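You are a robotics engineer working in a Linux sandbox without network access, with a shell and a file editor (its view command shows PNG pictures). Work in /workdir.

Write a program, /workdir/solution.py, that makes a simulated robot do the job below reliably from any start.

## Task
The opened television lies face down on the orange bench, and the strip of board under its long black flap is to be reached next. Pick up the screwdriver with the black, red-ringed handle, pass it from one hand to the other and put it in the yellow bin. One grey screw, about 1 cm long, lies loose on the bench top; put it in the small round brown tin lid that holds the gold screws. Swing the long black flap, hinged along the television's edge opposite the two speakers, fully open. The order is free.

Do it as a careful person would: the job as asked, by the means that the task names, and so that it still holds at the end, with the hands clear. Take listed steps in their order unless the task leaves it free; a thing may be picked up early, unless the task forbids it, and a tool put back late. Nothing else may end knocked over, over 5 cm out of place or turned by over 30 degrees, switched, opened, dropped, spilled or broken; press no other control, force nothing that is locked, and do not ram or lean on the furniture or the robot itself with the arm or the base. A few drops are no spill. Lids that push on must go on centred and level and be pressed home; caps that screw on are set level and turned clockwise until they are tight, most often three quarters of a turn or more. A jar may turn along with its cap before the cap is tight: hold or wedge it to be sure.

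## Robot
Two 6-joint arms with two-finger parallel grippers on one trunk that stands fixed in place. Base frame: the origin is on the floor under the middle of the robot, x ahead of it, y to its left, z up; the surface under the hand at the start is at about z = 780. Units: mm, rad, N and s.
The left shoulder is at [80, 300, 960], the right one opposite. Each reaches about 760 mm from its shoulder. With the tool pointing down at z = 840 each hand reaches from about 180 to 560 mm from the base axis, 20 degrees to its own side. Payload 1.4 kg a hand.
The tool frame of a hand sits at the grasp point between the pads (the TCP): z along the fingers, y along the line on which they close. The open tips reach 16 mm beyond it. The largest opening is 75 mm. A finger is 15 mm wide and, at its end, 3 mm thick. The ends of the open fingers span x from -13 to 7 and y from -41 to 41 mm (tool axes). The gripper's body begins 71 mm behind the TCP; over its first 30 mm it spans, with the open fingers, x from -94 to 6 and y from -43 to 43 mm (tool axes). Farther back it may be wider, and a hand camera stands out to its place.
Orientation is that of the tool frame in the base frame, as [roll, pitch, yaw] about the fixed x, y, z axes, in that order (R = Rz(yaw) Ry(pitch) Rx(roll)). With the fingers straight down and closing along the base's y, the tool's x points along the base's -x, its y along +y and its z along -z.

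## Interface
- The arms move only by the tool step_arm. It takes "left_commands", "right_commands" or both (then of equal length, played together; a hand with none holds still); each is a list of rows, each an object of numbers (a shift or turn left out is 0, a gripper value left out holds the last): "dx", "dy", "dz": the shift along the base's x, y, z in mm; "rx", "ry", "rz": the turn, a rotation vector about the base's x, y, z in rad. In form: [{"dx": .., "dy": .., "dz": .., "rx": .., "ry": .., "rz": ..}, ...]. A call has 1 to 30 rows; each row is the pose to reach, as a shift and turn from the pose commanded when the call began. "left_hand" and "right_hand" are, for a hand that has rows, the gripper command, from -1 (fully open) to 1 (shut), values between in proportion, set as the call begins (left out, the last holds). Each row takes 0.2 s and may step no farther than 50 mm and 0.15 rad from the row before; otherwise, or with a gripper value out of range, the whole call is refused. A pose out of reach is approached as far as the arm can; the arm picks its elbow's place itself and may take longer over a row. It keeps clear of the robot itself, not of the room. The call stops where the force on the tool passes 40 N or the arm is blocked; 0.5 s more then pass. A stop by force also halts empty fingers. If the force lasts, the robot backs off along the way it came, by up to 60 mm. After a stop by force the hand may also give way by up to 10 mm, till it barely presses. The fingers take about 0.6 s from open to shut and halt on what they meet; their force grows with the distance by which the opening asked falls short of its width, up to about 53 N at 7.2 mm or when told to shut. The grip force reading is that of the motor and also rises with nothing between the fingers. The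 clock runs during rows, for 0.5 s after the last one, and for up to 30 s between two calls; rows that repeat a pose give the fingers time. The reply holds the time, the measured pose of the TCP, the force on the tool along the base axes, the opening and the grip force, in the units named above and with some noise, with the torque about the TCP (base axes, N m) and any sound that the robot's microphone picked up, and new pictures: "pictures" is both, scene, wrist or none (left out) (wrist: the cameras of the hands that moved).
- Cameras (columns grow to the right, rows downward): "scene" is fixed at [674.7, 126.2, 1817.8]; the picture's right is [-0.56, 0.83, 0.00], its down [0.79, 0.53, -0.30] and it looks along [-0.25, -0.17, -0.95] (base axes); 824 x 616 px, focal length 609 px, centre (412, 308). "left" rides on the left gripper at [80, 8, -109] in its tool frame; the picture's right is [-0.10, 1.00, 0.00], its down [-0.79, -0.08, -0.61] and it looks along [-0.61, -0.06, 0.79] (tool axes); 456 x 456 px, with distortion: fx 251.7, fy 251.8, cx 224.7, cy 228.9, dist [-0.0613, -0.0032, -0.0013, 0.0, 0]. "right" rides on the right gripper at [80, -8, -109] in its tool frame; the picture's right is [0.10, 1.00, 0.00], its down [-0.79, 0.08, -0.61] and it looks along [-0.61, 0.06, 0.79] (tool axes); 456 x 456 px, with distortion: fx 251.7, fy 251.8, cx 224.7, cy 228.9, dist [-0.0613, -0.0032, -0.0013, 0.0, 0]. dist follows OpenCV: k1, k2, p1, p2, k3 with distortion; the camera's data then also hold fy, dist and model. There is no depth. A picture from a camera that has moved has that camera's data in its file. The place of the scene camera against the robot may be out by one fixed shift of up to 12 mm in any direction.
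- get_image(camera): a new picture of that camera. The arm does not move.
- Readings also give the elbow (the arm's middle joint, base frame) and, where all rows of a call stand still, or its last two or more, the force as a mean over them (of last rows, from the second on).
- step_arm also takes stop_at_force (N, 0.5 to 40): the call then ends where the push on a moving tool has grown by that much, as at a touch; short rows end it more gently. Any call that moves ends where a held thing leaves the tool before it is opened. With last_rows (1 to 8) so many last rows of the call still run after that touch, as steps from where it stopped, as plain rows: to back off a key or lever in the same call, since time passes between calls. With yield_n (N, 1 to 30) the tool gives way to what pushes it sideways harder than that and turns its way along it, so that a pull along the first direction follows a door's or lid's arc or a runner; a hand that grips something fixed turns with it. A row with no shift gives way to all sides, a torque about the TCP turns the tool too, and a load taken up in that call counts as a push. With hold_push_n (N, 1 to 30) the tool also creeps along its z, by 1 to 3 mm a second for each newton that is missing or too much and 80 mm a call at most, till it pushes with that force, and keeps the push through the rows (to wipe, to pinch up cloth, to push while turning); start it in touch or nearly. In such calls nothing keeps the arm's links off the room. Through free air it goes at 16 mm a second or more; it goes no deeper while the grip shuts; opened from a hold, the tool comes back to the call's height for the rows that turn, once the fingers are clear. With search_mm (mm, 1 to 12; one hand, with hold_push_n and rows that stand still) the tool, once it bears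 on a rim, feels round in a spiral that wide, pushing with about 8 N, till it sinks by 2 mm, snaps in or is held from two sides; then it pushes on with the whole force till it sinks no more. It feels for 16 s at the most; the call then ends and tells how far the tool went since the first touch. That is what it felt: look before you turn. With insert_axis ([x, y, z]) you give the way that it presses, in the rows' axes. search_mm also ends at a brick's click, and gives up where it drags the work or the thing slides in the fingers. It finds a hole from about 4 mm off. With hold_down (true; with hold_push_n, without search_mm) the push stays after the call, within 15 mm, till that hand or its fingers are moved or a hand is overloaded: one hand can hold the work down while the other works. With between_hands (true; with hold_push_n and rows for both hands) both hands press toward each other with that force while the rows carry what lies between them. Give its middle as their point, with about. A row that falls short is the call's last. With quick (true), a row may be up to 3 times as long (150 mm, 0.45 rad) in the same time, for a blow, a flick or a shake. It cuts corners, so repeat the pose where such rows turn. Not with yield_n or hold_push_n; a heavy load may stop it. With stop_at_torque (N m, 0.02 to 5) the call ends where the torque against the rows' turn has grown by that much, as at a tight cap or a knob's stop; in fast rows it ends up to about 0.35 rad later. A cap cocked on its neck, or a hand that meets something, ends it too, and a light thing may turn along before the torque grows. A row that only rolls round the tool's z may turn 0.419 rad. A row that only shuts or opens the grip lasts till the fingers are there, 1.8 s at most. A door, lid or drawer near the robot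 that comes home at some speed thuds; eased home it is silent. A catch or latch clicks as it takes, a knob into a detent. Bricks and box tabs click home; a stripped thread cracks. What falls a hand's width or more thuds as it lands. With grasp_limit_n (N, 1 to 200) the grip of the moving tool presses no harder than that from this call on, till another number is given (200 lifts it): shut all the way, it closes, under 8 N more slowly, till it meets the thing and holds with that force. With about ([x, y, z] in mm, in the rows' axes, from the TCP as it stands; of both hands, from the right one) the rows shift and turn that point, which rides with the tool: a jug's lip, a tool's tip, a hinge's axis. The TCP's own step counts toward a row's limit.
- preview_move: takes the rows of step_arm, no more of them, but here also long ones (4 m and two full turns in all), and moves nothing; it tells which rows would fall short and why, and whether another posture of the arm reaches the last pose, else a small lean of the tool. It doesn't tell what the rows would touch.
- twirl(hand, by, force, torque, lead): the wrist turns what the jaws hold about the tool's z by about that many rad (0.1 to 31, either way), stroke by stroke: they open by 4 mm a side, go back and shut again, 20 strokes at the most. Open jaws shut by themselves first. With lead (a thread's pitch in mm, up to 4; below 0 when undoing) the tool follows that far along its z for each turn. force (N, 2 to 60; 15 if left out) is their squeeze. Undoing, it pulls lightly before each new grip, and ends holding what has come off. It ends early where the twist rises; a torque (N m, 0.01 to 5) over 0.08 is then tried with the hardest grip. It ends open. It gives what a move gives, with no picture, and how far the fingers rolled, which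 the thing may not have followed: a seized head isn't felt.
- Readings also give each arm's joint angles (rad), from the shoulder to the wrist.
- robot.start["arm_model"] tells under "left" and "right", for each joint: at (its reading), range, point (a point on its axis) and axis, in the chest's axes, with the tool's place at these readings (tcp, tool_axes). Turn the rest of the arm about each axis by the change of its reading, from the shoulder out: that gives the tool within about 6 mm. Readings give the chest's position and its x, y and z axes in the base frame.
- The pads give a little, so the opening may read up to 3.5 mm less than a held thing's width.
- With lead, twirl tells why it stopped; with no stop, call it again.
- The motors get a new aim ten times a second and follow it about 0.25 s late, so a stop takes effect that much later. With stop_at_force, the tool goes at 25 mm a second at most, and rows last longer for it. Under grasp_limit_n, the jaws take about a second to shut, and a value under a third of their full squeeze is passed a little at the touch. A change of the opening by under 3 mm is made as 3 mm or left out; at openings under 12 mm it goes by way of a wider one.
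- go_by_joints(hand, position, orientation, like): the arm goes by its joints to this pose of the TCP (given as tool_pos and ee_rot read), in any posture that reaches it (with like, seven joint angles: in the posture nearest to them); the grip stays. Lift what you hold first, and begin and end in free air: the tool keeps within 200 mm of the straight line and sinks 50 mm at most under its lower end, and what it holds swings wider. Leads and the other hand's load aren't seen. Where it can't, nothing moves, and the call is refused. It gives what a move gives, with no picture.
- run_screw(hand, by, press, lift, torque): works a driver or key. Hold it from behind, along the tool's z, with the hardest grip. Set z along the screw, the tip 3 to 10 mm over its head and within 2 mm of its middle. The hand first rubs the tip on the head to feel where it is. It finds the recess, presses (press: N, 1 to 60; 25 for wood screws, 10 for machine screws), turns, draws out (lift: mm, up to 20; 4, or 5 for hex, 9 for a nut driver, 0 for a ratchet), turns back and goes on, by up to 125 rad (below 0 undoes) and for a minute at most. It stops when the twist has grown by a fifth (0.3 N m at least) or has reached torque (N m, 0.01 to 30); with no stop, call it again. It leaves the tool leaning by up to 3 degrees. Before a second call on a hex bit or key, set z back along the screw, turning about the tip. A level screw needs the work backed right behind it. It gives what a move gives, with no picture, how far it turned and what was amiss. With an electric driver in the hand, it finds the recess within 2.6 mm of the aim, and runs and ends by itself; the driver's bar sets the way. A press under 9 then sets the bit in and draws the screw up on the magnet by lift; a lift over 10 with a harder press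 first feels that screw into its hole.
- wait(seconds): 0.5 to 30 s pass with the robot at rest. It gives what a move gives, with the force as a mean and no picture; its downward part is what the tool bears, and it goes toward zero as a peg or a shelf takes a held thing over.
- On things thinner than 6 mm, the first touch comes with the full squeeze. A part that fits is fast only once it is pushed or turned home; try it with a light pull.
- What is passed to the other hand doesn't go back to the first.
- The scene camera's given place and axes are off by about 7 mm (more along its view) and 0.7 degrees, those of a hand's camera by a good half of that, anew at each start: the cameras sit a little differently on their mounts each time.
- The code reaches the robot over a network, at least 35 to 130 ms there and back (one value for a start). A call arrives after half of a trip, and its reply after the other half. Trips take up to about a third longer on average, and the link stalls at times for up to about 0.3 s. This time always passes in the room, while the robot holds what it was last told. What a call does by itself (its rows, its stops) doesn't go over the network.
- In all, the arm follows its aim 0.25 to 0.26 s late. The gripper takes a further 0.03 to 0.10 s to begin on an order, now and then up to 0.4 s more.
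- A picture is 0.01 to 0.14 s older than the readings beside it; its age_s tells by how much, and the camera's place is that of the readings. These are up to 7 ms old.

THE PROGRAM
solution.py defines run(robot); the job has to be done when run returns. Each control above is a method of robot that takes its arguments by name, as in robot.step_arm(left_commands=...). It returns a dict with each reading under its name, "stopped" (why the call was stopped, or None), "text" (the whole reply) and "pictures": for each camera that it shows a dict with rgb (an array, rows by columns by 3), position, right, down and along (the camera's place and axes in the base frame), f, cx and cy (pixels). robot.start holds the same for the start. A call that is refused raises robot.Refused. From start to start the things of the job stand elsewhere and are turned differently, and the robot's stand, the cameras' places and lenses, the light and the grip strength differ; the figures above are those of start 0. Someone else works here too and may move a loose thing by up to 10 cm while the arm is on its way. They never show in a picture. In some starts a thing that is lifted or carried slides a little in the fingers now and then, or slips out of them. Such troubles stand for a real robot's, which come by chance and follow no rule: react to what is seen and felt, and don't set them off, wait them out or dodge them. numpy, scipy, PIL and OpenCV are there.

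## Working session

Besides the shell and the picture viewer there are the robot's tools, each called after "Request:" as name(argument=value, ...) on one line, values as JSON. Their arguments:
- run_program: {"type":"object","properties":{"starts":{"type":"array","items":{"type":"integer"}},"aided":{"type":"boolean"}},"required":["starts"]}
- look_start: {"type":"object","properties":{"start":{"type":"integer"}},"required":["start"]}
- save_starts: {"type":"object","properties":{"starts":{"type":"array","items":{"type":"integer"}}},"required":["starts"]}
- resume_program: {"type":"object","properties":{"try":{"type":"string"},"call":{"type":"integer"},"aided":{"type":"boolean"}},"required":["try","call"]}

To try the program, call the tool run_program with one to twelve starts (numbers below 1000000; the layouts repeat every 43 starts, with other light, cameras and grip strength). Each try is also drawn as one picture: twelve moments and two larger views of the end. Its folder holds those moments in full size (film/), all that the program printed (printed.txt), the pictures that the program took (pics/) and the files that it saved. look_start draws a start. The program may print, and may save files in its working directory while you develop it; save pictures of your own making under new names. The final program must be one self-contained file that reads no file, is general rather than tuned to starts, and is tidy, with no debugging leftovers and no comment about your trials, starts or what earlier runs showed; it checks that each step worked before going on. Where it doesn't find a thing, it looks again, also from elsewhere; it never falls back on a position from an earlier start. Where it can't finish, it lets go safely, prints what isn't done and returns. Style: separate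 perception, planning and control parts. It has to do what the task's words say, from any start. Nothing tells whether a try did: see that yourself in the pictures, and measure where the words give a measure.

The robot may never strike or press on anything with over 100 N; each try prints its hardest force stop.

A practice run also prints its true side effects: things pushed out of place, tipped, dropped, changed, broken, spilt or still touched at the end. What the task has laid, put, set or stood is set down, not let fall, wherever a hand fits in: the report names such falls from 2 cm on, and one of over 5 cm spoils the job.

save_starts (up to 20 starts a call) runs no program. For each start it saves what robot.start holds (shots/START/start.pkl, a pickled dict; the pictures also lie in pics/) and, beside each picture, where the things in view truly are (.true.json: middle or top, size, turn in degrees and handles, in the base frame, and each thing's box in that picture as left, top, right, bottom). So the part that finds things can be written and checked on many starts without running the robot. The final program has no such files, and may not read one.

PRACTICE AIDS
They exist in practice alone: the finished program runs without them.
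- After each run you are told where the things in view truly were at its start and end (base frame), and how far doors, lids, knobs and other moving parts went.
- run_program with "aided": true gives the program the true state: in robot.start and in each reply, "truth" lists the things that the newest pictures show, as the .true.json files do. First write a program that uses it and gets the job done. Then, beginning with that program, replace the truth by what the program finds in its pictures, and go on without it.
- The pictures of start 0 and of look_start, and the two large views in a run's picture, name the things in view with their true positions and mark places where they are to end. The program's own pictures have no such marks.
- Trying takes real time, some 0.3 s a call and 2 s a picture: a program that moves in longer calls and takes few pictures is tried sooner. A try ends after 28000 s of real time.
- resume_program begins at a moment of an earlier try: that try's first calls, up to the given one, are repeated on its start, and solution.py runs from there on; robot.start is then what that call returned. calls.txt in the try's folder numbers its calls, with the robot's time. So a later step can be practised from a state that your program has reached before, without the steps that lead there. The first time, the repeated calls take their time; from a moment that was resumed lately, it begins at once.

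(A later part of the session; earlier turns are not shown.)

View /workdir/v/m.png

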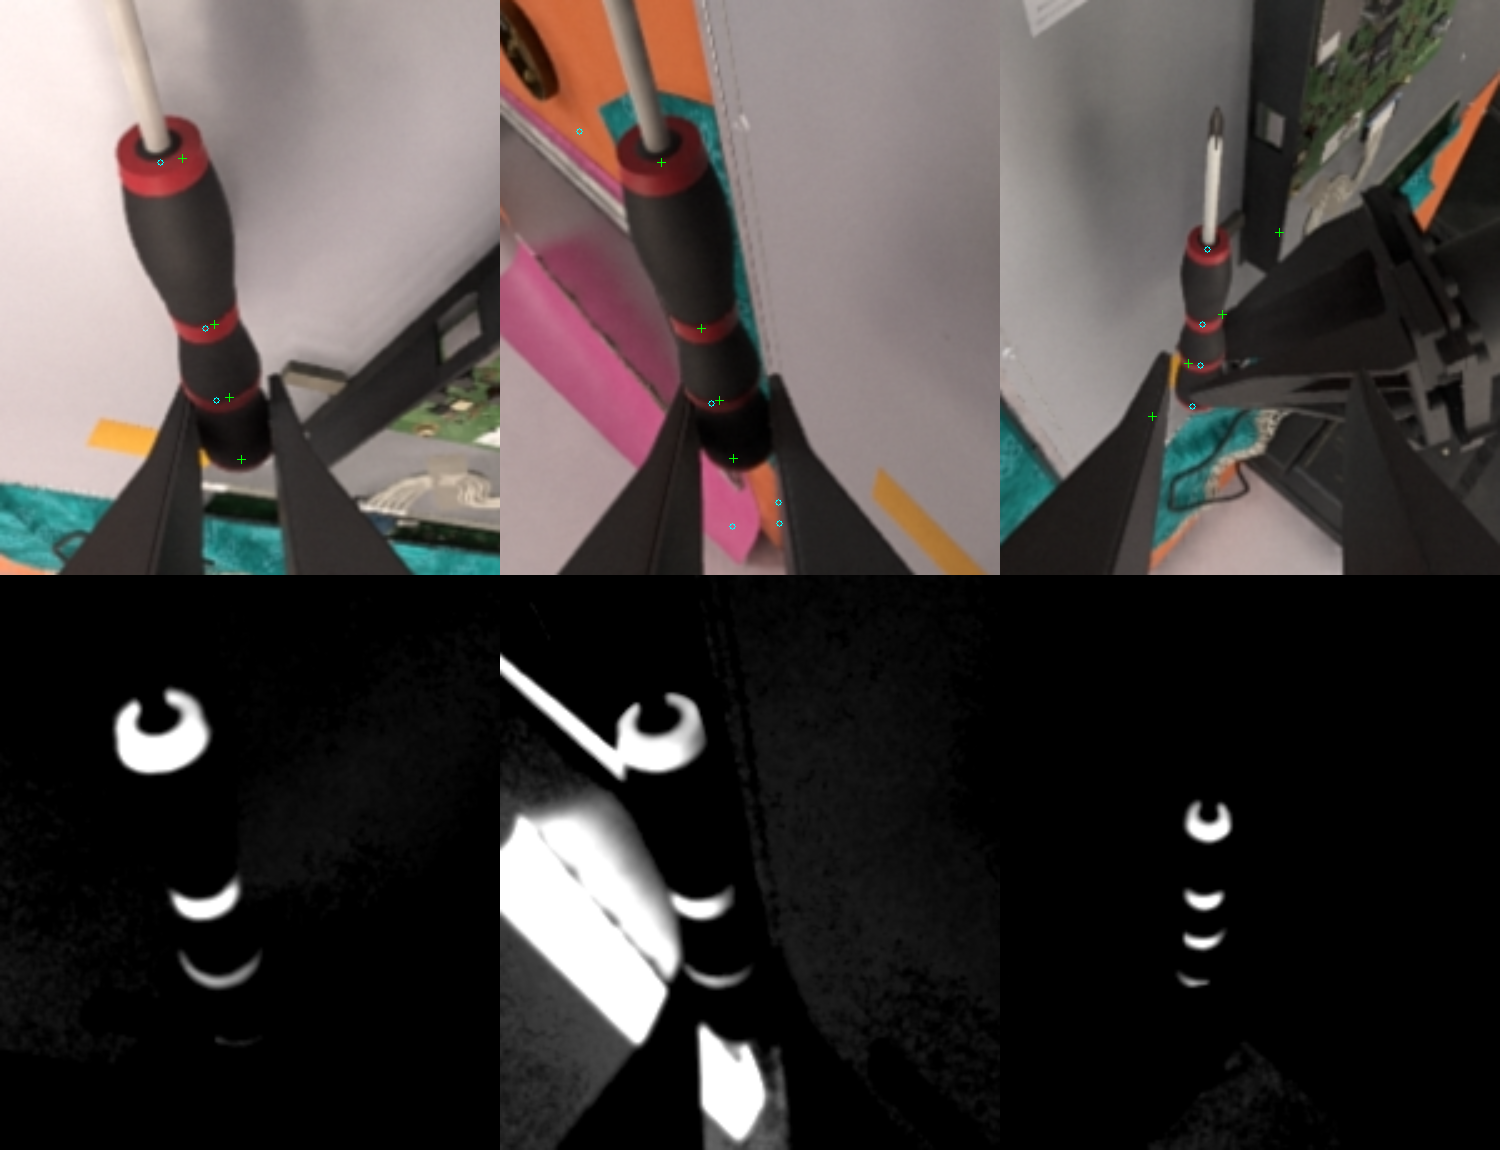

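```bash
cd /workdir; ls; wc -l src/*.py; cat src/a_geometry.py src/b_camera.py
```

```text
__pycache__
dev
pics
runs
shots
solution.py
src
start0
v
   207 src/a_geometry.py
   506 src/b_camera.py
   466 src/c_things.py
   262 src/d_planning.py
   223 src/e_control.py
   606 src/f_job.py
  2270 total
"""Television bench job for a two-armed robot.

The grey screw goes into the tin lid, the screwdriver goes from the left hand to the right and
into the yellow bin, and the television's flap is swung open.

The arms' readings are some degrees off, so each picture is registered to a map of the bench.
That gives the true pose of the hand that took it, and every grasp is steered by such pictures.

Parts: geometry, perception, planning, control, job. Units: mm and rad.
"""
from copy import copy
from dataclasses import dataclass, field
from itertools import combinations, permutations, product

import cv2
import numpy as np
from scipy import ndimage, optimize, sparse
from scipy.spatial import cKDTree
from scipy.spatial.transform import Rotation

# =================================================================================================
# Geometry
# =================================================================================================

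DEG = np.pi / 180
X_AXIS, Y_AXIS, UP = np.eye(3)
BENCH_Z = 780.0
SAFE_Z = BENCH_Z + 105                  # fingertips this high pass over everything
LADEN_Z = SAFE_Z + 30                   # the same with a screwdriver in the hand
FULL_OPENING = 75.0
TIP = np.array([0.0, 0.0, 16.0])        # middle of the fingers' ends, in the tool frame
TIP_HALF_WIDTH = 6.5


def unit(vector):
    return np.asarray(vector, float) / np.linalg.norm(vector)


def rotation(vector):
    return cv2.Rodrigues(np.asarray(vector, float))[0]


def rotation_vector(matrix):
    return cv2.Rodrigues(matrix)[0].ravel()


def heading(yaw):
    return np.array([np.cos(yaw), np.sin(yaw), 0.0])


def yaw_of(vector):
    return float(np.arctan2(vector[1], vector[0]))


def wrapped(angle):
    return (angle + np.pi) % (2 * np.pi) - np.pi


def grid(*axes):
    """All combinations of the given coordinates, one point a row."""
    return np.stack(np.meshgrid(*axes, indexing="ij"), -1).reshape(-1, len(axes)).astype(float)


def hand_axes(yaw, lean=0.0, tilt=0.0):
    """Tool axes of a hand that points down, with its camera on the side away from `yaw`.

    The fingers lean towards `yaw` by `lean` and to the left of it by `tilt`.
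    """
    return (rotation(UP * yaw) @ rotation(X_AXIS * tilt) @ rotation(-Y_AXIS * lean)
            @ np.diag([-1.0, 1.0, -1.0]))


@dataclass(frozen=True)
class Pose:
    p: np.ndarray
    R: np.ndarray

    @staticmethod
    def flat(position, yaw):
        return Pose(np.array(position, float), rotation(UP * yaw))

    @staticmethod
    def of_tip(tip, axes):
        """The tool pose that has the fingers' ends at `tip`."""
        return Pose(tip - axes @ TIP, axes)

    def __matmul__(self, other):
        return Pose(self.apply(other.p), self.R @ other.R)

    def apply(self, points):
        return np.asarray(points, float) @ self.R.T + self.p

    def local(self, points):
        return (np.asarray(points, float) - self.p) @ self.R

    def inverse(self):
        return Pose(-self.p @ self.R, self.R.T)

    def shifted(self, shift):
        return Pose(self.p + shift, self.R)

    def at_height(self, z):
        """The same pose with the fingers' ends at this height."""
        return self.shifted((z - self.tip[2]) * UP)

    def towards(self, other, share):
        turn = rotation_vector(other.R @ self.R.T)
        return Pose(self.p + share * (other.p - self.p), rotation(share * turn) @ self.R)

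    @property
    def tip(self):
        return self.apply(TIP)

    @property
    def yaw(self):
        return yaw_of(self.R[:, 0])


class Chain:
    """Kinematics of one arm."""

    JOINTS = [0, 1, 3, 4, 5, 6]
    LIMIT_MARGIN = 0.05
    LEAST_ELBOW_BEND = 0.45
    TURN_WEIGHT = 200.0

    def __init__(self, start, side):
        model = start["arm_model"][side]
        chest = Pose(np.array(start["chest position"]), np.array(start["chest axes"]).T)
        self.home = np.array(model["at"])[self.JOINTS]
        low, high = np.array(model["range"])[self.JOINTS].T
        self.low, self.high = low + self.LIMIT_MARGIN, high - self.LIMIT_MARGIN
        self.low[2] = self.LEAST_ELBOW_BEND
        self.points = chest.apply(np.array(model["point"])[self.JOINTS])
        self.axes = np.array([unit(chest.R @ a) for a in np.array(model["axis"])[self.JOINTS]])
        axes = Rotation.from_matrix(chest.R @ np.array(model["tool_axes"]).T).as_matrix()
        self.tool = Pose(chest.apply(model["tcp"]), axes)

    def _links(self, q):
        link, axes, points = Pose(np.zeros(3), np.eye(3)), [], []
        for axis, point, angle in zip(self.axes, self.points, q - self.home):
            axes.append(link.R @ axis)
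            points.append(link.apply(point))
            turn = rotation(axis * angle)
            link = link @ Pose(point - turn @ point, turn)
        return link @ self.tool, np.array(axes), np.array(points)

    def pose(self, q):
        return self._links(q)[0]

    def jacobian(self, q, point=None):
        """Shift of `point` (else of the TCP) and turn of the tool for each joint."""
        tool, axes, points = self._links(q)
        arms = (tool.p if point is None else point) - points
        return np.vstack([np.cross(axes, arms).T, axes.T])

    def distance(self, a, b):
        """The length of the way between two postures, with turns counted as arcs."""
        start, end = self.pose(a), self.pose(b)
        turn = max(np.linalg.norm(rotation_vector(end.R @ start.R.T)), abs(b - a).max())
        return max(np.linalg.norm(end.p - start.p), 260 * turn)

    def azimuth(self, point):
        """The direction in which the arm reaches out to `point`."""
        return yaw_of(np.asarray(point) - self.points[0])

    def solve(self, goal, seed=None, error=0.0):
        """Joint readings for the tool pose `goal`, or None; true angles = readings + error."""
        q = np.array(self.home if seed is None else seed)
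        weights = np.repeat([1.0, self.TURN_WEIGHT], 3)
        for _ in range(40):
            tool = self.pose(q + error)
            miss = weights * np.r_[goal.p - tool.p, rotation_vector(goal.R @ tool.R.T)]
            if np.linalg.norm(miss) < 0.02:
                return q
            J = weights[:, None] * self.jacobian(q + error)
            step = np.linalg.solve(J.T @ J + 20 * np.eye(6), J.T @ miss)
            step *= min(1.0, 0.4 / np.abs(step).max())
            q, before = np.clip(q + step, self.low, self.high), q
            if np.abs(q - before).max() < 1e-5:
                break
        return None

    def slack(self, q):
        """How far the tightest joint is from its limit."""
        return float(np.minimum(q - self.low, self.high - q).min())


# Sections of a finger from its end to its root: tool z, least and greatest tool x, thickness.
FINGER_END = [[16, -6, 6.5, 2.4], [-13, -28, 4.9, 9.4]]
FINGER_SECTIONS = [[16, -6.5, 6.5, 2.5], [-13, -35, 5.5, 9.5], [-31, -55, 6.5, 17],
                   [-43, -75, 6.5, 25], [-49, -98, 6.5, 26], [-66, -98, 6.5, 27]]


def finger_piece(sections, side, opening):
    return np.vstack([grid([back, front], side * (opening / 2 + np.array([0, thickness])), [z])
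                      for z, back, front, thickness in sections])


def hand_pieces(opening):
    """Corners of the convex pieces of a hand, in the tool frame: fingers, body, motor."""
    pieces = [finger_piece(pair, side, opening)
              for side in (-1, 1) for pair in zip(FINGER_SECTIONS, FINGER_SECTIONS[1:])]
    half_span = opening / 2 + 27
    return pieces + [grid([-98, 6], [-half_span, half_span], [-70, -58]),
                     grid([-96, 6], [-46, 46], [-88, -66]),
                     grid([-96, -14], [-30, 30], [-140, -88])]


# =================================================================================================
# Perception: cameras and the map
# =================================================================================================

@dataclass(frozen=True)
class Area:
    """A raster over the base frame's x (rows) and y (columns)."""
    x0: float
    x1: float
    y0: float
    y1: float
    step: float

    @staticmethod
    def around(point, reach, step):
        return Area(point[0] - reach, point[0] + reach, point[1] - reach, point[1] + reach, step)

    def points(self, z):
        x, y = np.meshgrid(np.arange(self.x0, self.x1, self.step),
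                           np.arange(self.y0, self.y1, self.step), indexing="ij")
        return np.stack([x, y, np.full_like(x, z)], -1)

    def holds(self, points):
        x, y = points[..., 0], points[..., 1]
        return (x > self.x0) & (x < self.x1) & (y > self.y0) & (y < self.y1)

    def point(self, row, column, z):
        return np.stack(np.broadcast_arrays(self.x0 + row * self.step,
                                            self.y0 + column * self.step, z), -1).astype(float)


WORKSPACE = Area(230, 830, -660, 640, 1.0)


class View:
    """One picture with its lens and the best known pose of its camera."""

    def __init__(self, camera, picture):
        self.camera = camera
        self.rgb = np.ascontiguousarray(picture["rgb"], dtype=np.uint8)
        axes = np.array([picture["right"], picture["down"], picture["along"]]).T
        self.pose = Pose(np.array(picture["position"], float),
                         Rotation.from_matrix(axes).as_matrix())
        self.focal = np.array([picture["f"], picture.get("fy", picture["f"])], float)
        self.centre = np.array([picture["cx"], picture["cy"]], float)
        self.distortion = np.array(picture.get("dist", np.zeros(5)), float)
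        self.free = np.ones(self.rgb.shape[:2], np.uint8)       # 0 where the own hand is seen
        yellow = cv2.morphologyEx(np.uint8(self.colours.yellow > 0.5), cv2.MORPH_OPEN, disc(2))
        self.yellow_patches = cv2.dilate(yellow, disc(2))

    @property
    def colours(self):
        return Colours(self.rgb)

    def from_tool(self):
        """This hand camera's view with the tool frame in place of the base frame."""
        view = copy(self)
        view.pose = self.tool.inverse() @ self.pose
        return view

    def project(self, points):
        """Pixels of base-frame points; those far outside the field of view land off the picture."""
        local = self.pose.local(points)
        depth = np.maximum(local[..., 2], 1e-3)
        x, y = local[..., 0] / depth, local[..., 1] / depth
        k1, k2, p1, p2, k3 = self.distortion
        r2 = np.minimum(x * x + y * y, 2.5)
        gain = 1 + r2 * (k1 + r2 * (k2 + r2 * k3))
        bent = np.stack([x * gain + 2 * p1 * x * y + p2 * (r2 + 2 * x * x),
                         y * gain + 2 * p2 * x * y + p1 * (r2 + 2 * y * y)], -1)
        return np.clip(bent * self.focal + self.centre, -1e4, 1e4)

    def slopes(self, pixels):
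        """x/z and y/z, in the camera's axes, of the rays through these pixels."""
        lens = np.array([[self.focal[0], 0, self.centre[0]], [0, self.focal[1], self.centre[1]],
                         [0, 0, 1]])
        pixels = np.asarray(pixels, float).reshape(-1, 1, 2)
        return cv2.undistortPoints(pixels, lens, self.distortion).reshape(-1, 2)

    def rays(self, pixels):
        slopes = self.slopes(pixels)
        return np.c_[slopes, np.ones(len(slopes))] @ self.pose.R.T

    def on_plane(self, pixels, z):
        rays = self.rays(pixels)
        return self.pose.p + rays * ((z - self.pose.p[2]) / rays[:, 2])[:, None]

    def sample(self, image, points, outside=0.0):
        """Values of `image`, which lies over this picture, at a 2-D array of base-frame points."""
        pixels = self.project(points).astype(np.float32)
        return cv2.remap(image, pixels, None, cv2.INTER_LINEAR, borderValue=(outside,) * 4)

    def pixel_size(self, points):
        return np.linalg.norm(np.asarray(points) - self.pose.p, axis=-1) / self.focal[0]

    def outline(self, pieces, margin=0):
        """Mask of the pixels that convex pieces (corners in the base frame) cover."""
        mask = np.zeros(self.rgb.shape[:2], np.uint8)
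        for corners in pieces:
            a, b = np.triu_indices(len(corners), 1)
            between = [corners[a] + share * (corners[b] - corners[a]) for share in (0.33, 0.67)]
            points = np.vstack([corners] + between)
            points = points[self.pose.local(points)[:, 2] > 10]
            if len(points) > 2:
                cv2.fillConvexPoly(mask, cv2.convexHull(self.project(points).astype(np.int32)), 1)
        return cv2.dilate(mask, disc(margin)) if margin else mask


def disc(radius):
    return cv2.getStructuringElement(cv2.MORPH_ELLIPSE, (2 * int(radius) + 1,) * 2)


def blurred(image, sigma):
    return cv2.GaussianBlur(image, (0, 0), sigma)


def ramp(value, low, high):
    return np.clip((value - low) / (high - low), 0, 1)


def band(value, low, high, soft):
    return ramp(value, low - soft, low + soft) * ramp(-value, -high - soft, -high + soft)


class Colours:
    """For each pixel of a picture, how alike it is (0 to 1) to the colours of the scene."""

    def __init__(self, rgb):
        self.rgb = blurred(rgb.astype(np.float32) / 255, 0.7)
        hue, self.saturation, self.value = cv2.split(cv2.cvtColor(self.rgb, cv2.COLOR_RGB2HSV))
        self.hue = (hue + 180) % 360 - 180
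        self.light = max(float(np.percentile(self.value, 90)), 0.3)

    @property
    def orange(self):
        return band(self.hue, 9, 28, 2) * ramp(self.saturation, 0.5, 0.6)

    @property
    def wood(self):
        return band(self.hue, 15, 50, 3) * band(self.saturation, 0.17, 0.57, 0.03)

    @property
    def bench(self):
        """Paint or wood, in light or shade."""
        return band(self.hue, 3, 60, 3) * ramp(self.saturation, 0.08, 0.16)

    @property
    def yellow(self):
        return band(self.hue, 26, 65, 3) * ramp(self.saturation * self.hue / 60, 0.26, 0.36)

    @property
    def brightness(self):
        return self.value / self.light

    @property
    def teal(self):
        return ramp(abs(self.hue), 150, 165) * ramp(self.saturation, 0.35, 0.55)

    @property
    def red(self):
        red, green, blue = cv2.split(self.rgb / self.light)
        return ramp(red - green - 2.5 * np.maximum(green - blue, 0), 0.04, 0.3)


class Outline:
    """Measures how well the outline of a convex body lies on an edge in a picture."""

    SAMPLES = 96

    def __init__(self, view, likeness, free, width):
        self.view, self.width = view, width
        self.image = blurred(np.dstack([likeness, free]).astype(np.float32), 0.7 * width)

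    def steps(self, corners):
        """Along the outline: the rise of the likeness on the way in, and whether that is seen."""
        hull = cv2.convexHull(self.view.project(corners).astype(np.float32))[:, 0]
        sides = np.roll(hull, -1, 0) - hull
        lengths = np.linalg.norm(sides, axis=1) + 1e-6
< truncated lines 406-425 >
...5, fatol=1))
    return best.x, -best.fun


def measure_mount(views, mount):
    """The camera's pose in the tool frame, from the open fingers' dark ends in its pictures."""
    lens = copy(views[0])
    darkness = np.max([view.rgb.max(2) for view in views], 0) / -100
    tips = [finger_piece(FINGER_END, side, FULL_OPENING) for side in (-1, 1)]

    def changed(change):
        return Pose(mount.p + change[:3], mount.R @ rotation(UP * change[3] / 40))

    def score(change):
        lens.pose = changed(change)
        return sum(map(outline.contrast, tips)) - 1e-4 * change @ change

    change = np.zeros(4)
    for width in (6, 3, 1.5):
        outline = Outline(lens, darkness, np.ones_like(darkness), width)
        change, _ = climb(score, change, width / 2)
    return changed(change)


def bench_front(view):
    """A point on the bench's front edge: a bare strip of wood lies before the orange paint."""
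    area, strip_width = Area(200, 560, -600, -40, 2.0), 72
    share = view.sample(view.colours.orange, area.points(BENCH_Z)).mean(1)
    row = ndimage.gaussian_filter1d(share, 3, order=1).argmax()
    return area.point(row, 150, BENCH_Z) - strip_width * X_AXIS


@dataclass(frozen=True)
class Posture:
    """An arm's joint readings, and the history that decides where in its play each joint is."""
    q: np.ndarray
    flank: np.ndarray = field(default_factory=lambda: np.zeros(6))
    travel: np.ndarray = field(default_factory=lambda: np.zeros(6))

    def moved_to(self, q):
        change = q - self.q
        return Posture(q, np.clip(self.flank + change / 0.005, -1, 1), self.travel + abs(change))


class Features:
    """Key points of a view, found in the picture as it looks from straight above."""

    HEIGHT = BENCH_Z + 5
    HAND_RANGE = 430
    BARE_FROM = -40             # the television, which can look like wood, lies left of this y

    def __init__(self, view):
        area = WORKSPACE
        if view.camera != "scene":
            x, y = view.pose.p[:2]
            reach = self.HAND_RANGE
            area = Area(max(area.x0, x - reach), min(area.x1, x + reach),
                        max(area.y0, y - reach), min(area.y1, y + reach), 0.8)
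        plane = area.points(self.HEIGHT)
        usable = view.sample(view.free & ~view.yellow_patches, plane)
        if view.camera != "scene":
            usable[np.linalg.norm(plane - view.pose.p, axis=-1) > self.HAND_RANGE] = 0
        left, top, width, height = cv2.boundingRect(usable)
        self.places, self.descriptors = np.zeros((0, 3)), np.zeros((0, 128), np.float32)
        if min(width, height) > 30:
            window = np.s_[top:top + height, left:left + width]
            grey = view.sample(cv2.cvtColor(view.rgb, cv2.COLOR_RGB2GRAY), plane[window])
            mask = cv2.erode(usable[window], disc(6), borderValue=0)
            detector = cv2.SIFT_create(2500, contrastThreshold=0.012)
            keys, found = detector.detectAndCompute(grey, mask)
            if keys:
                columns, rows = np.array([key.pt for key in keys]).T - 0.25
                self.places = area.point(rows + top, columns + left, self.HEIGHT)
                self.descriptors = np.sqrt(found / found.sum(1, keepdims=True))
        self.landmarks = np.full(len(self.places), -1)
        self.slopes, self.on_bench = np.zeros((0, 2)), np.zeros(0, bool)
        if len(self.places):
            self.slopes = view.slopes(view.project(self.places))
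            colours = view.colours
            share = blurred(colours.orange + colours.wood, 7)
            self.on_bench = ((view.sample(share, self.places[None])[0] > 0.8)
                             & (self.places[:, 1] < self.BARE_FROM))

    def matches(self, other, gate, front):
        """Index pairs of alike points, behind x = `front`, on one of up to two common planes."""
        if min(len(self.places), len(other.places)) < 12:
            return np.zeros((0, 2), int)
        mine, theirs = self.places[:, :2], other.places[:, :2]
        likeness = self.descriptors @ other.descriptors.T
        for axis in (0, 1):
            likeness[abs(mine[:, None, axis] - theirs[None, :, axis]) > gate] = 0
        likeness[:, theirs[:, 0] < front] = 0
        i, j = np.arange(len(mine)), likeness.argmax(1)
        pairs = np.c_[i, j][(likeness.argmax(0)[j] == i) & (likeness[i, j] > 0.88)]
        kept = [pairs[:0]]
        for _ in range(2):
            if len(pairs) < 12:
                break
            warp, inliers = cv2.findHomography(mine[pairs[:, 0]], theirs[pairs[:, 1]],
                                               cv2.RANSAC, 2.5)
            if warp is None or inliers.sum() < 12:
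                break
            inliers = inliers.ravel() > 0
            kept.append(pairs[inliers])
            pairs = pairs[~inliers]
        return np.vstack(kept)


class Map:
    """Landmarks and camera poses, adjusted together.

    Each view has six unknowns: the errors of its arm's joint readings, or the shift and turn of
    the scene camera. Their prior ties the views of one arm together, so that the same model also
    predicts the error for postures from which no picture was taken.
    """

    OFFSET = np.array([0.7, 0.6, 0.7, 2.5, 2.5, 3.5]) * DEG      # fixed for a run
    PLAY = np.array([0.15, 0.2, 0.2, 0.2, 0.4, 0.2]) * DEG       # follows the last motion
    DRIFT = np.array([0.12, 0.15, 0.15, 0.2, 0.3, 0.2]) * DEG    # wanders as the joint travels
    DRIFT_TRAVEL = 0.15
    JITTER = 0.04 * DEG
    SCENE_ERROR = np.array([10, 10, 14, 0.7 * DEG, 0.7 * DEG, 0.7 * DEG])
    PIXEL_NOISE = 0.5
    PAIRS_PER_VIEW = 5
    MATCHES_PER_PAIR = 90

    def __init__(self, chains):
        self.chains = chains
        self.mounts, self.calibrated = {}, set()
        self.views, self._front = [], None
        self.landmarks = np.zeros((0, 3))
        self.on_bench = np.zeros(0, bool)
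        self.random = np.random.default_rng(0)

    def _covariance(self, a, b):
        """For each joint, the covariance of its reading errors at two lists of postures."""
        flank_a, flank_b = (np.array([p.flank for p in ps]).T for ps in (a, b))
        travel_a, travel_b = (np.array([p.travel for p in ps]).T for ps in (a, b))
        apart = abs(travel_a[:, :, None] - travel_b[:, None])
        offset, play, drift = (s[:, None, None] ** 2 for s in (self.OFFSET, self.PLAY, self.DRIFT))
        return (offset + play * flank_a[:, :, None] * flank_b[:, None]
                + drift * np.exp(-apart / self.DRIFT_TRAVEL))

    def _information(self, views):
        postures = [view.posture for view in views]
        return np.linalg.inv(self._covariance(postures, postures)
                             + self.JITTER ** 2 * np.eye(len(views)))

    def views_of(self, camera):
        return [view for view in self.views if view.camera == camera]

    def joint_error(self, side, posture):
        """True minus read joint angles that are to be expected in this posture."""
        views = self.views_of(side)
        if not views:
            return np.zeros(6)
        link = self._covariance([posture], [view.posture for view in views])[:, 0]
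        errors = np.array([view.error for view in views]).T
        return np.einsum("jn,jnm,jm->j", link, self._information(views), errors)

    def _place(self, view):
        """Sets the view's pose from its error; returns how the pose changes with the error."""
        if view.camera == "scene":
            view.pose = Pose(view.given.p + view.error[:3], rotation(view.error[3:]) @ view.given.R)
            return np.eye(6)
        chain, q = self.chains[view.camera], view.posture.q + view.error
        view.tool = chain.pose(q)
        view.pose = view.tool @ self.mounts[view.camera]
        return chain.jacobian(q, view.pose.p)

    def add_scene(self, view):
        """The scene camera is fixed: only its first picture enters the map."""
        if self.views_of("scene"):
            view.pose = self.overview.pose
        else:
            view.given, view.error = view.pose, np.zeros(6)
            self._front = view.pose.local(bench_front(view))
            self._register(view)
        return view

    @property
    def overview(self):
        """The scene camera's first view, with both arms out of the way."""
        return self.views_of("scene")[0]

    @property
    def front(self):
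        """The x of the bench's front edge."""
        return self.overview.pose.apply(self._front)[0]

    def add_hand(self, view, posture, pieces, register=True):
        """Places a hand camera's picture; `pieces` are the hand and its load, in the tool frame."""
        view.posture, view.pieces = posture, pieces
        view.error = self.joint_error(view.camera, posture)
        self._place(view)
        self._mask(view)
        if register:
            self._register(view)
        return view

    def _mask(self, view):
        margin = 2 if view.camera in self.calibrated else 15
        view.free = 1 - view.outline([view.tool.apply(piece) for piece in view.pieces], margin)

    def calibrate(self, side):
        """Corrects a hand camera's mount from the pictures so far, all with the hand open."""
        self.mounts[side] = measure_mount(self.views_of(side), self.mounts[side])
        self.calibrated.add(side)
        self.adjust()
        for view in self.views_of(side):
            self._place(view)
            self._mask(view)

    def _register(self, view):
        view.features = new = Features(view)
        gate = 35 if len(self.views_of(view.camera)) > 1 else 70
        for other in self._neighbours(view):
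            old = other.features
            pairs = self.random.permutation(new.matches(old, gate, self.front + 8))
            pairs = pairs[new.landmarks[pairs[:, 0]] < 0]
            order = np.argsort(-1 * (old.landmarks[pairs[:, 1]] >= 0) - old.on_bench[pairs[:, 1]],
                               kind="stable")
            mine, theirs = pairs[order][:self.MATCHES_PER_PAIR].T
            fresh = theirs[old.landmarks[theirs] < 0]
            old.landmarks[fresh] = len(self.landmarks) + np.arange(len(fresh))
            self.landmarks = np.vstack([self.landmarks, old.places[fresh]])
            self.on_bench = np.r_[self.on_bench, old.on_bench[fresh]]
            new.landmarks[mine] = old.landmarks[theirs]
        self.views.append(view)
        self.adjust()

    def _neighbours(self, view):
        """Earlier views that show much the same, the scene camera's among them."""
        places = view.features.places
        if not len(places):
            return []
        hands = [other for other in self.views
                 if other.camera != "scene" and len(other.features.places)]
        tree = cKDTree(places)
        shared = [np.isfinite(tree.query(other.features.places, distance_upper_bound=12)[0]).sum()
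                  / (150 + np.linalg.norm(other.pose.p - view.pose.p)) for other in hands]
        best = [hands[k] for k in np.argsort(shared)[::-1][:self.PAIRS_PER_VIEW]]
        return self.views_of("scene") + best

    def adjust(self):
        """Robust Gauss-Newton over all view errors and landmarks."""
        if not len(self.landmarks):
            return
        seen = [view.features.landmarks >= 0 for view in self.views]
        owner = np.concatenate([np.full(s.sum(), k) for k, s in enumerate(seen)])
        mark = np.concatenate([v.features.landmarks[s] for v, s in zip(self.views, seen)])
        slopes = np.vstack([v.features.slopes[s] for v, s in zip(self.views, seen)])
        prior = self._prior()
        for tolerance in (30, 8, 3, 1.5, 1.5):
            self._step(owner, mark, slopes, prior, np.where(owner == len(seen) - 1, tolerance,
                                                            min(tolerance, 3)))
        for view in self.views:
            self._place(view)
            known = view.features.landmarks >= 0
            rays = np.c_[view.features.slopes, np.ones(len(known))] @ view.pose.R.T
            reach = (Features.HEIGHT - view.pose.p[2]) / rays[:, 2]
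            view.features.places = view.pose.p + rays * reach[:, None]

    def _prior(self):
        prior = np.zeros((len(self.views), 6, len(self.views), 6))
        for camera in {view.camera for view in self.views}:
            index = [k for k, view in enumerate(self.views) if view.camera == camera]
            blocks = (self.SCENE_ERROR[:, None, None] ** -2.0 if camera == "scene"
                      else self._information(self.views_of(camera)))
            for joint, block in enumerate(blocks):
                prior[:, joint, :, joint][np.ix_(index, index)] = block
        return prior.reshape(6 * len(self.views), -1)

    def _step(self, owner, mark, slopes, prior, tolerance):
        """One Gauss-Newton step; view `owner` sees landmark `mark` at `slopes`."""
        motion = np.array([self._place(view) for view in self.views])[owner]
        axes = np.array([view.pose.R for view in self.views])[owner]
        scale = np.array([view.focal[0] for view in self.views])[owner] / self.PIXEL_NOISE
        arm = self.landmarks[mark] - np.array([view.pose.p for view in self.views])[owner]
        local = np.einsum("ni,nij->nj", arm, axes)
        depth = np.maximum(local[:, 2:], 20)
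        expected = local[:, :2] / depth
        miss = (expected - slopes) * scale[:, None]
        weight = 1 / np.sqrt(1 + (miss ** 2).sum(1) / tolerance ** 2)
        by_point = (axes[:, :, :2] - axes[:, :, 2:] * expected[:, None]).swapaxes(1, 2)
        by_point = by_point * (scale * weight / depth[:, 0])[:, None, None]
        by_view = np.concatenate([-by_point, np.cross(by_point, arm[:, None])], 2) @ motion
        miss = (miss * weight[:, None]).ravel()

        rows, count = np.arange(len(mark) + 1), len(self.landmarks)
        A = sparse.bsr_array((by_view, owner, rows), shape=(len(miss), len(prior))).tocsr()
        B = sparse.bsr_array((by_point, mark, rows), shape=(len(miss), 3 * count)).tocsr()
        height = self.landmarks[:, 2] - np.where(self.on_bench, BENCH_Z, BENCH_Z + 15)
        stiffness = np.where(self.on_bench, 1 / (0.3 ** 2 + height ** 2 / 4), 1 / 150 ** 2)
        blocks = np.zeros((count, 3, 3)) + 1e-6 * np.eye(3)
        np.add.at(blocks, mark, by_point.swapaxes(1, 2) @ by_point)
        blocks[:, 2, 2] += stiffness
        pull = B.T @ miss + np.outer(stiffness * height, UP).ravel()
        inverse = sparse.bsr_array((np.linalg.inv(blocks), np.arange(count), np.arange(count + 1)))
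        coupling = A.T @ B
        reduced = coupling @ inverse.tocsr()
        errors = np.concatenate([view.error for view in self.views])
        step = -np.linalg.solve((A.T @ A - reduced @ coupling.T).toarray() + prior,
                                A.T @ miss + prior @ errors - reduced @ pull)
        self.landmarks = self.landmarks - (inverse @ (pull + coupling.T @ step)).reshape(-1, 3)
        for view, change in zip(self.views, step.reshape(-1, 6)):
            view.error = view.error + change
```

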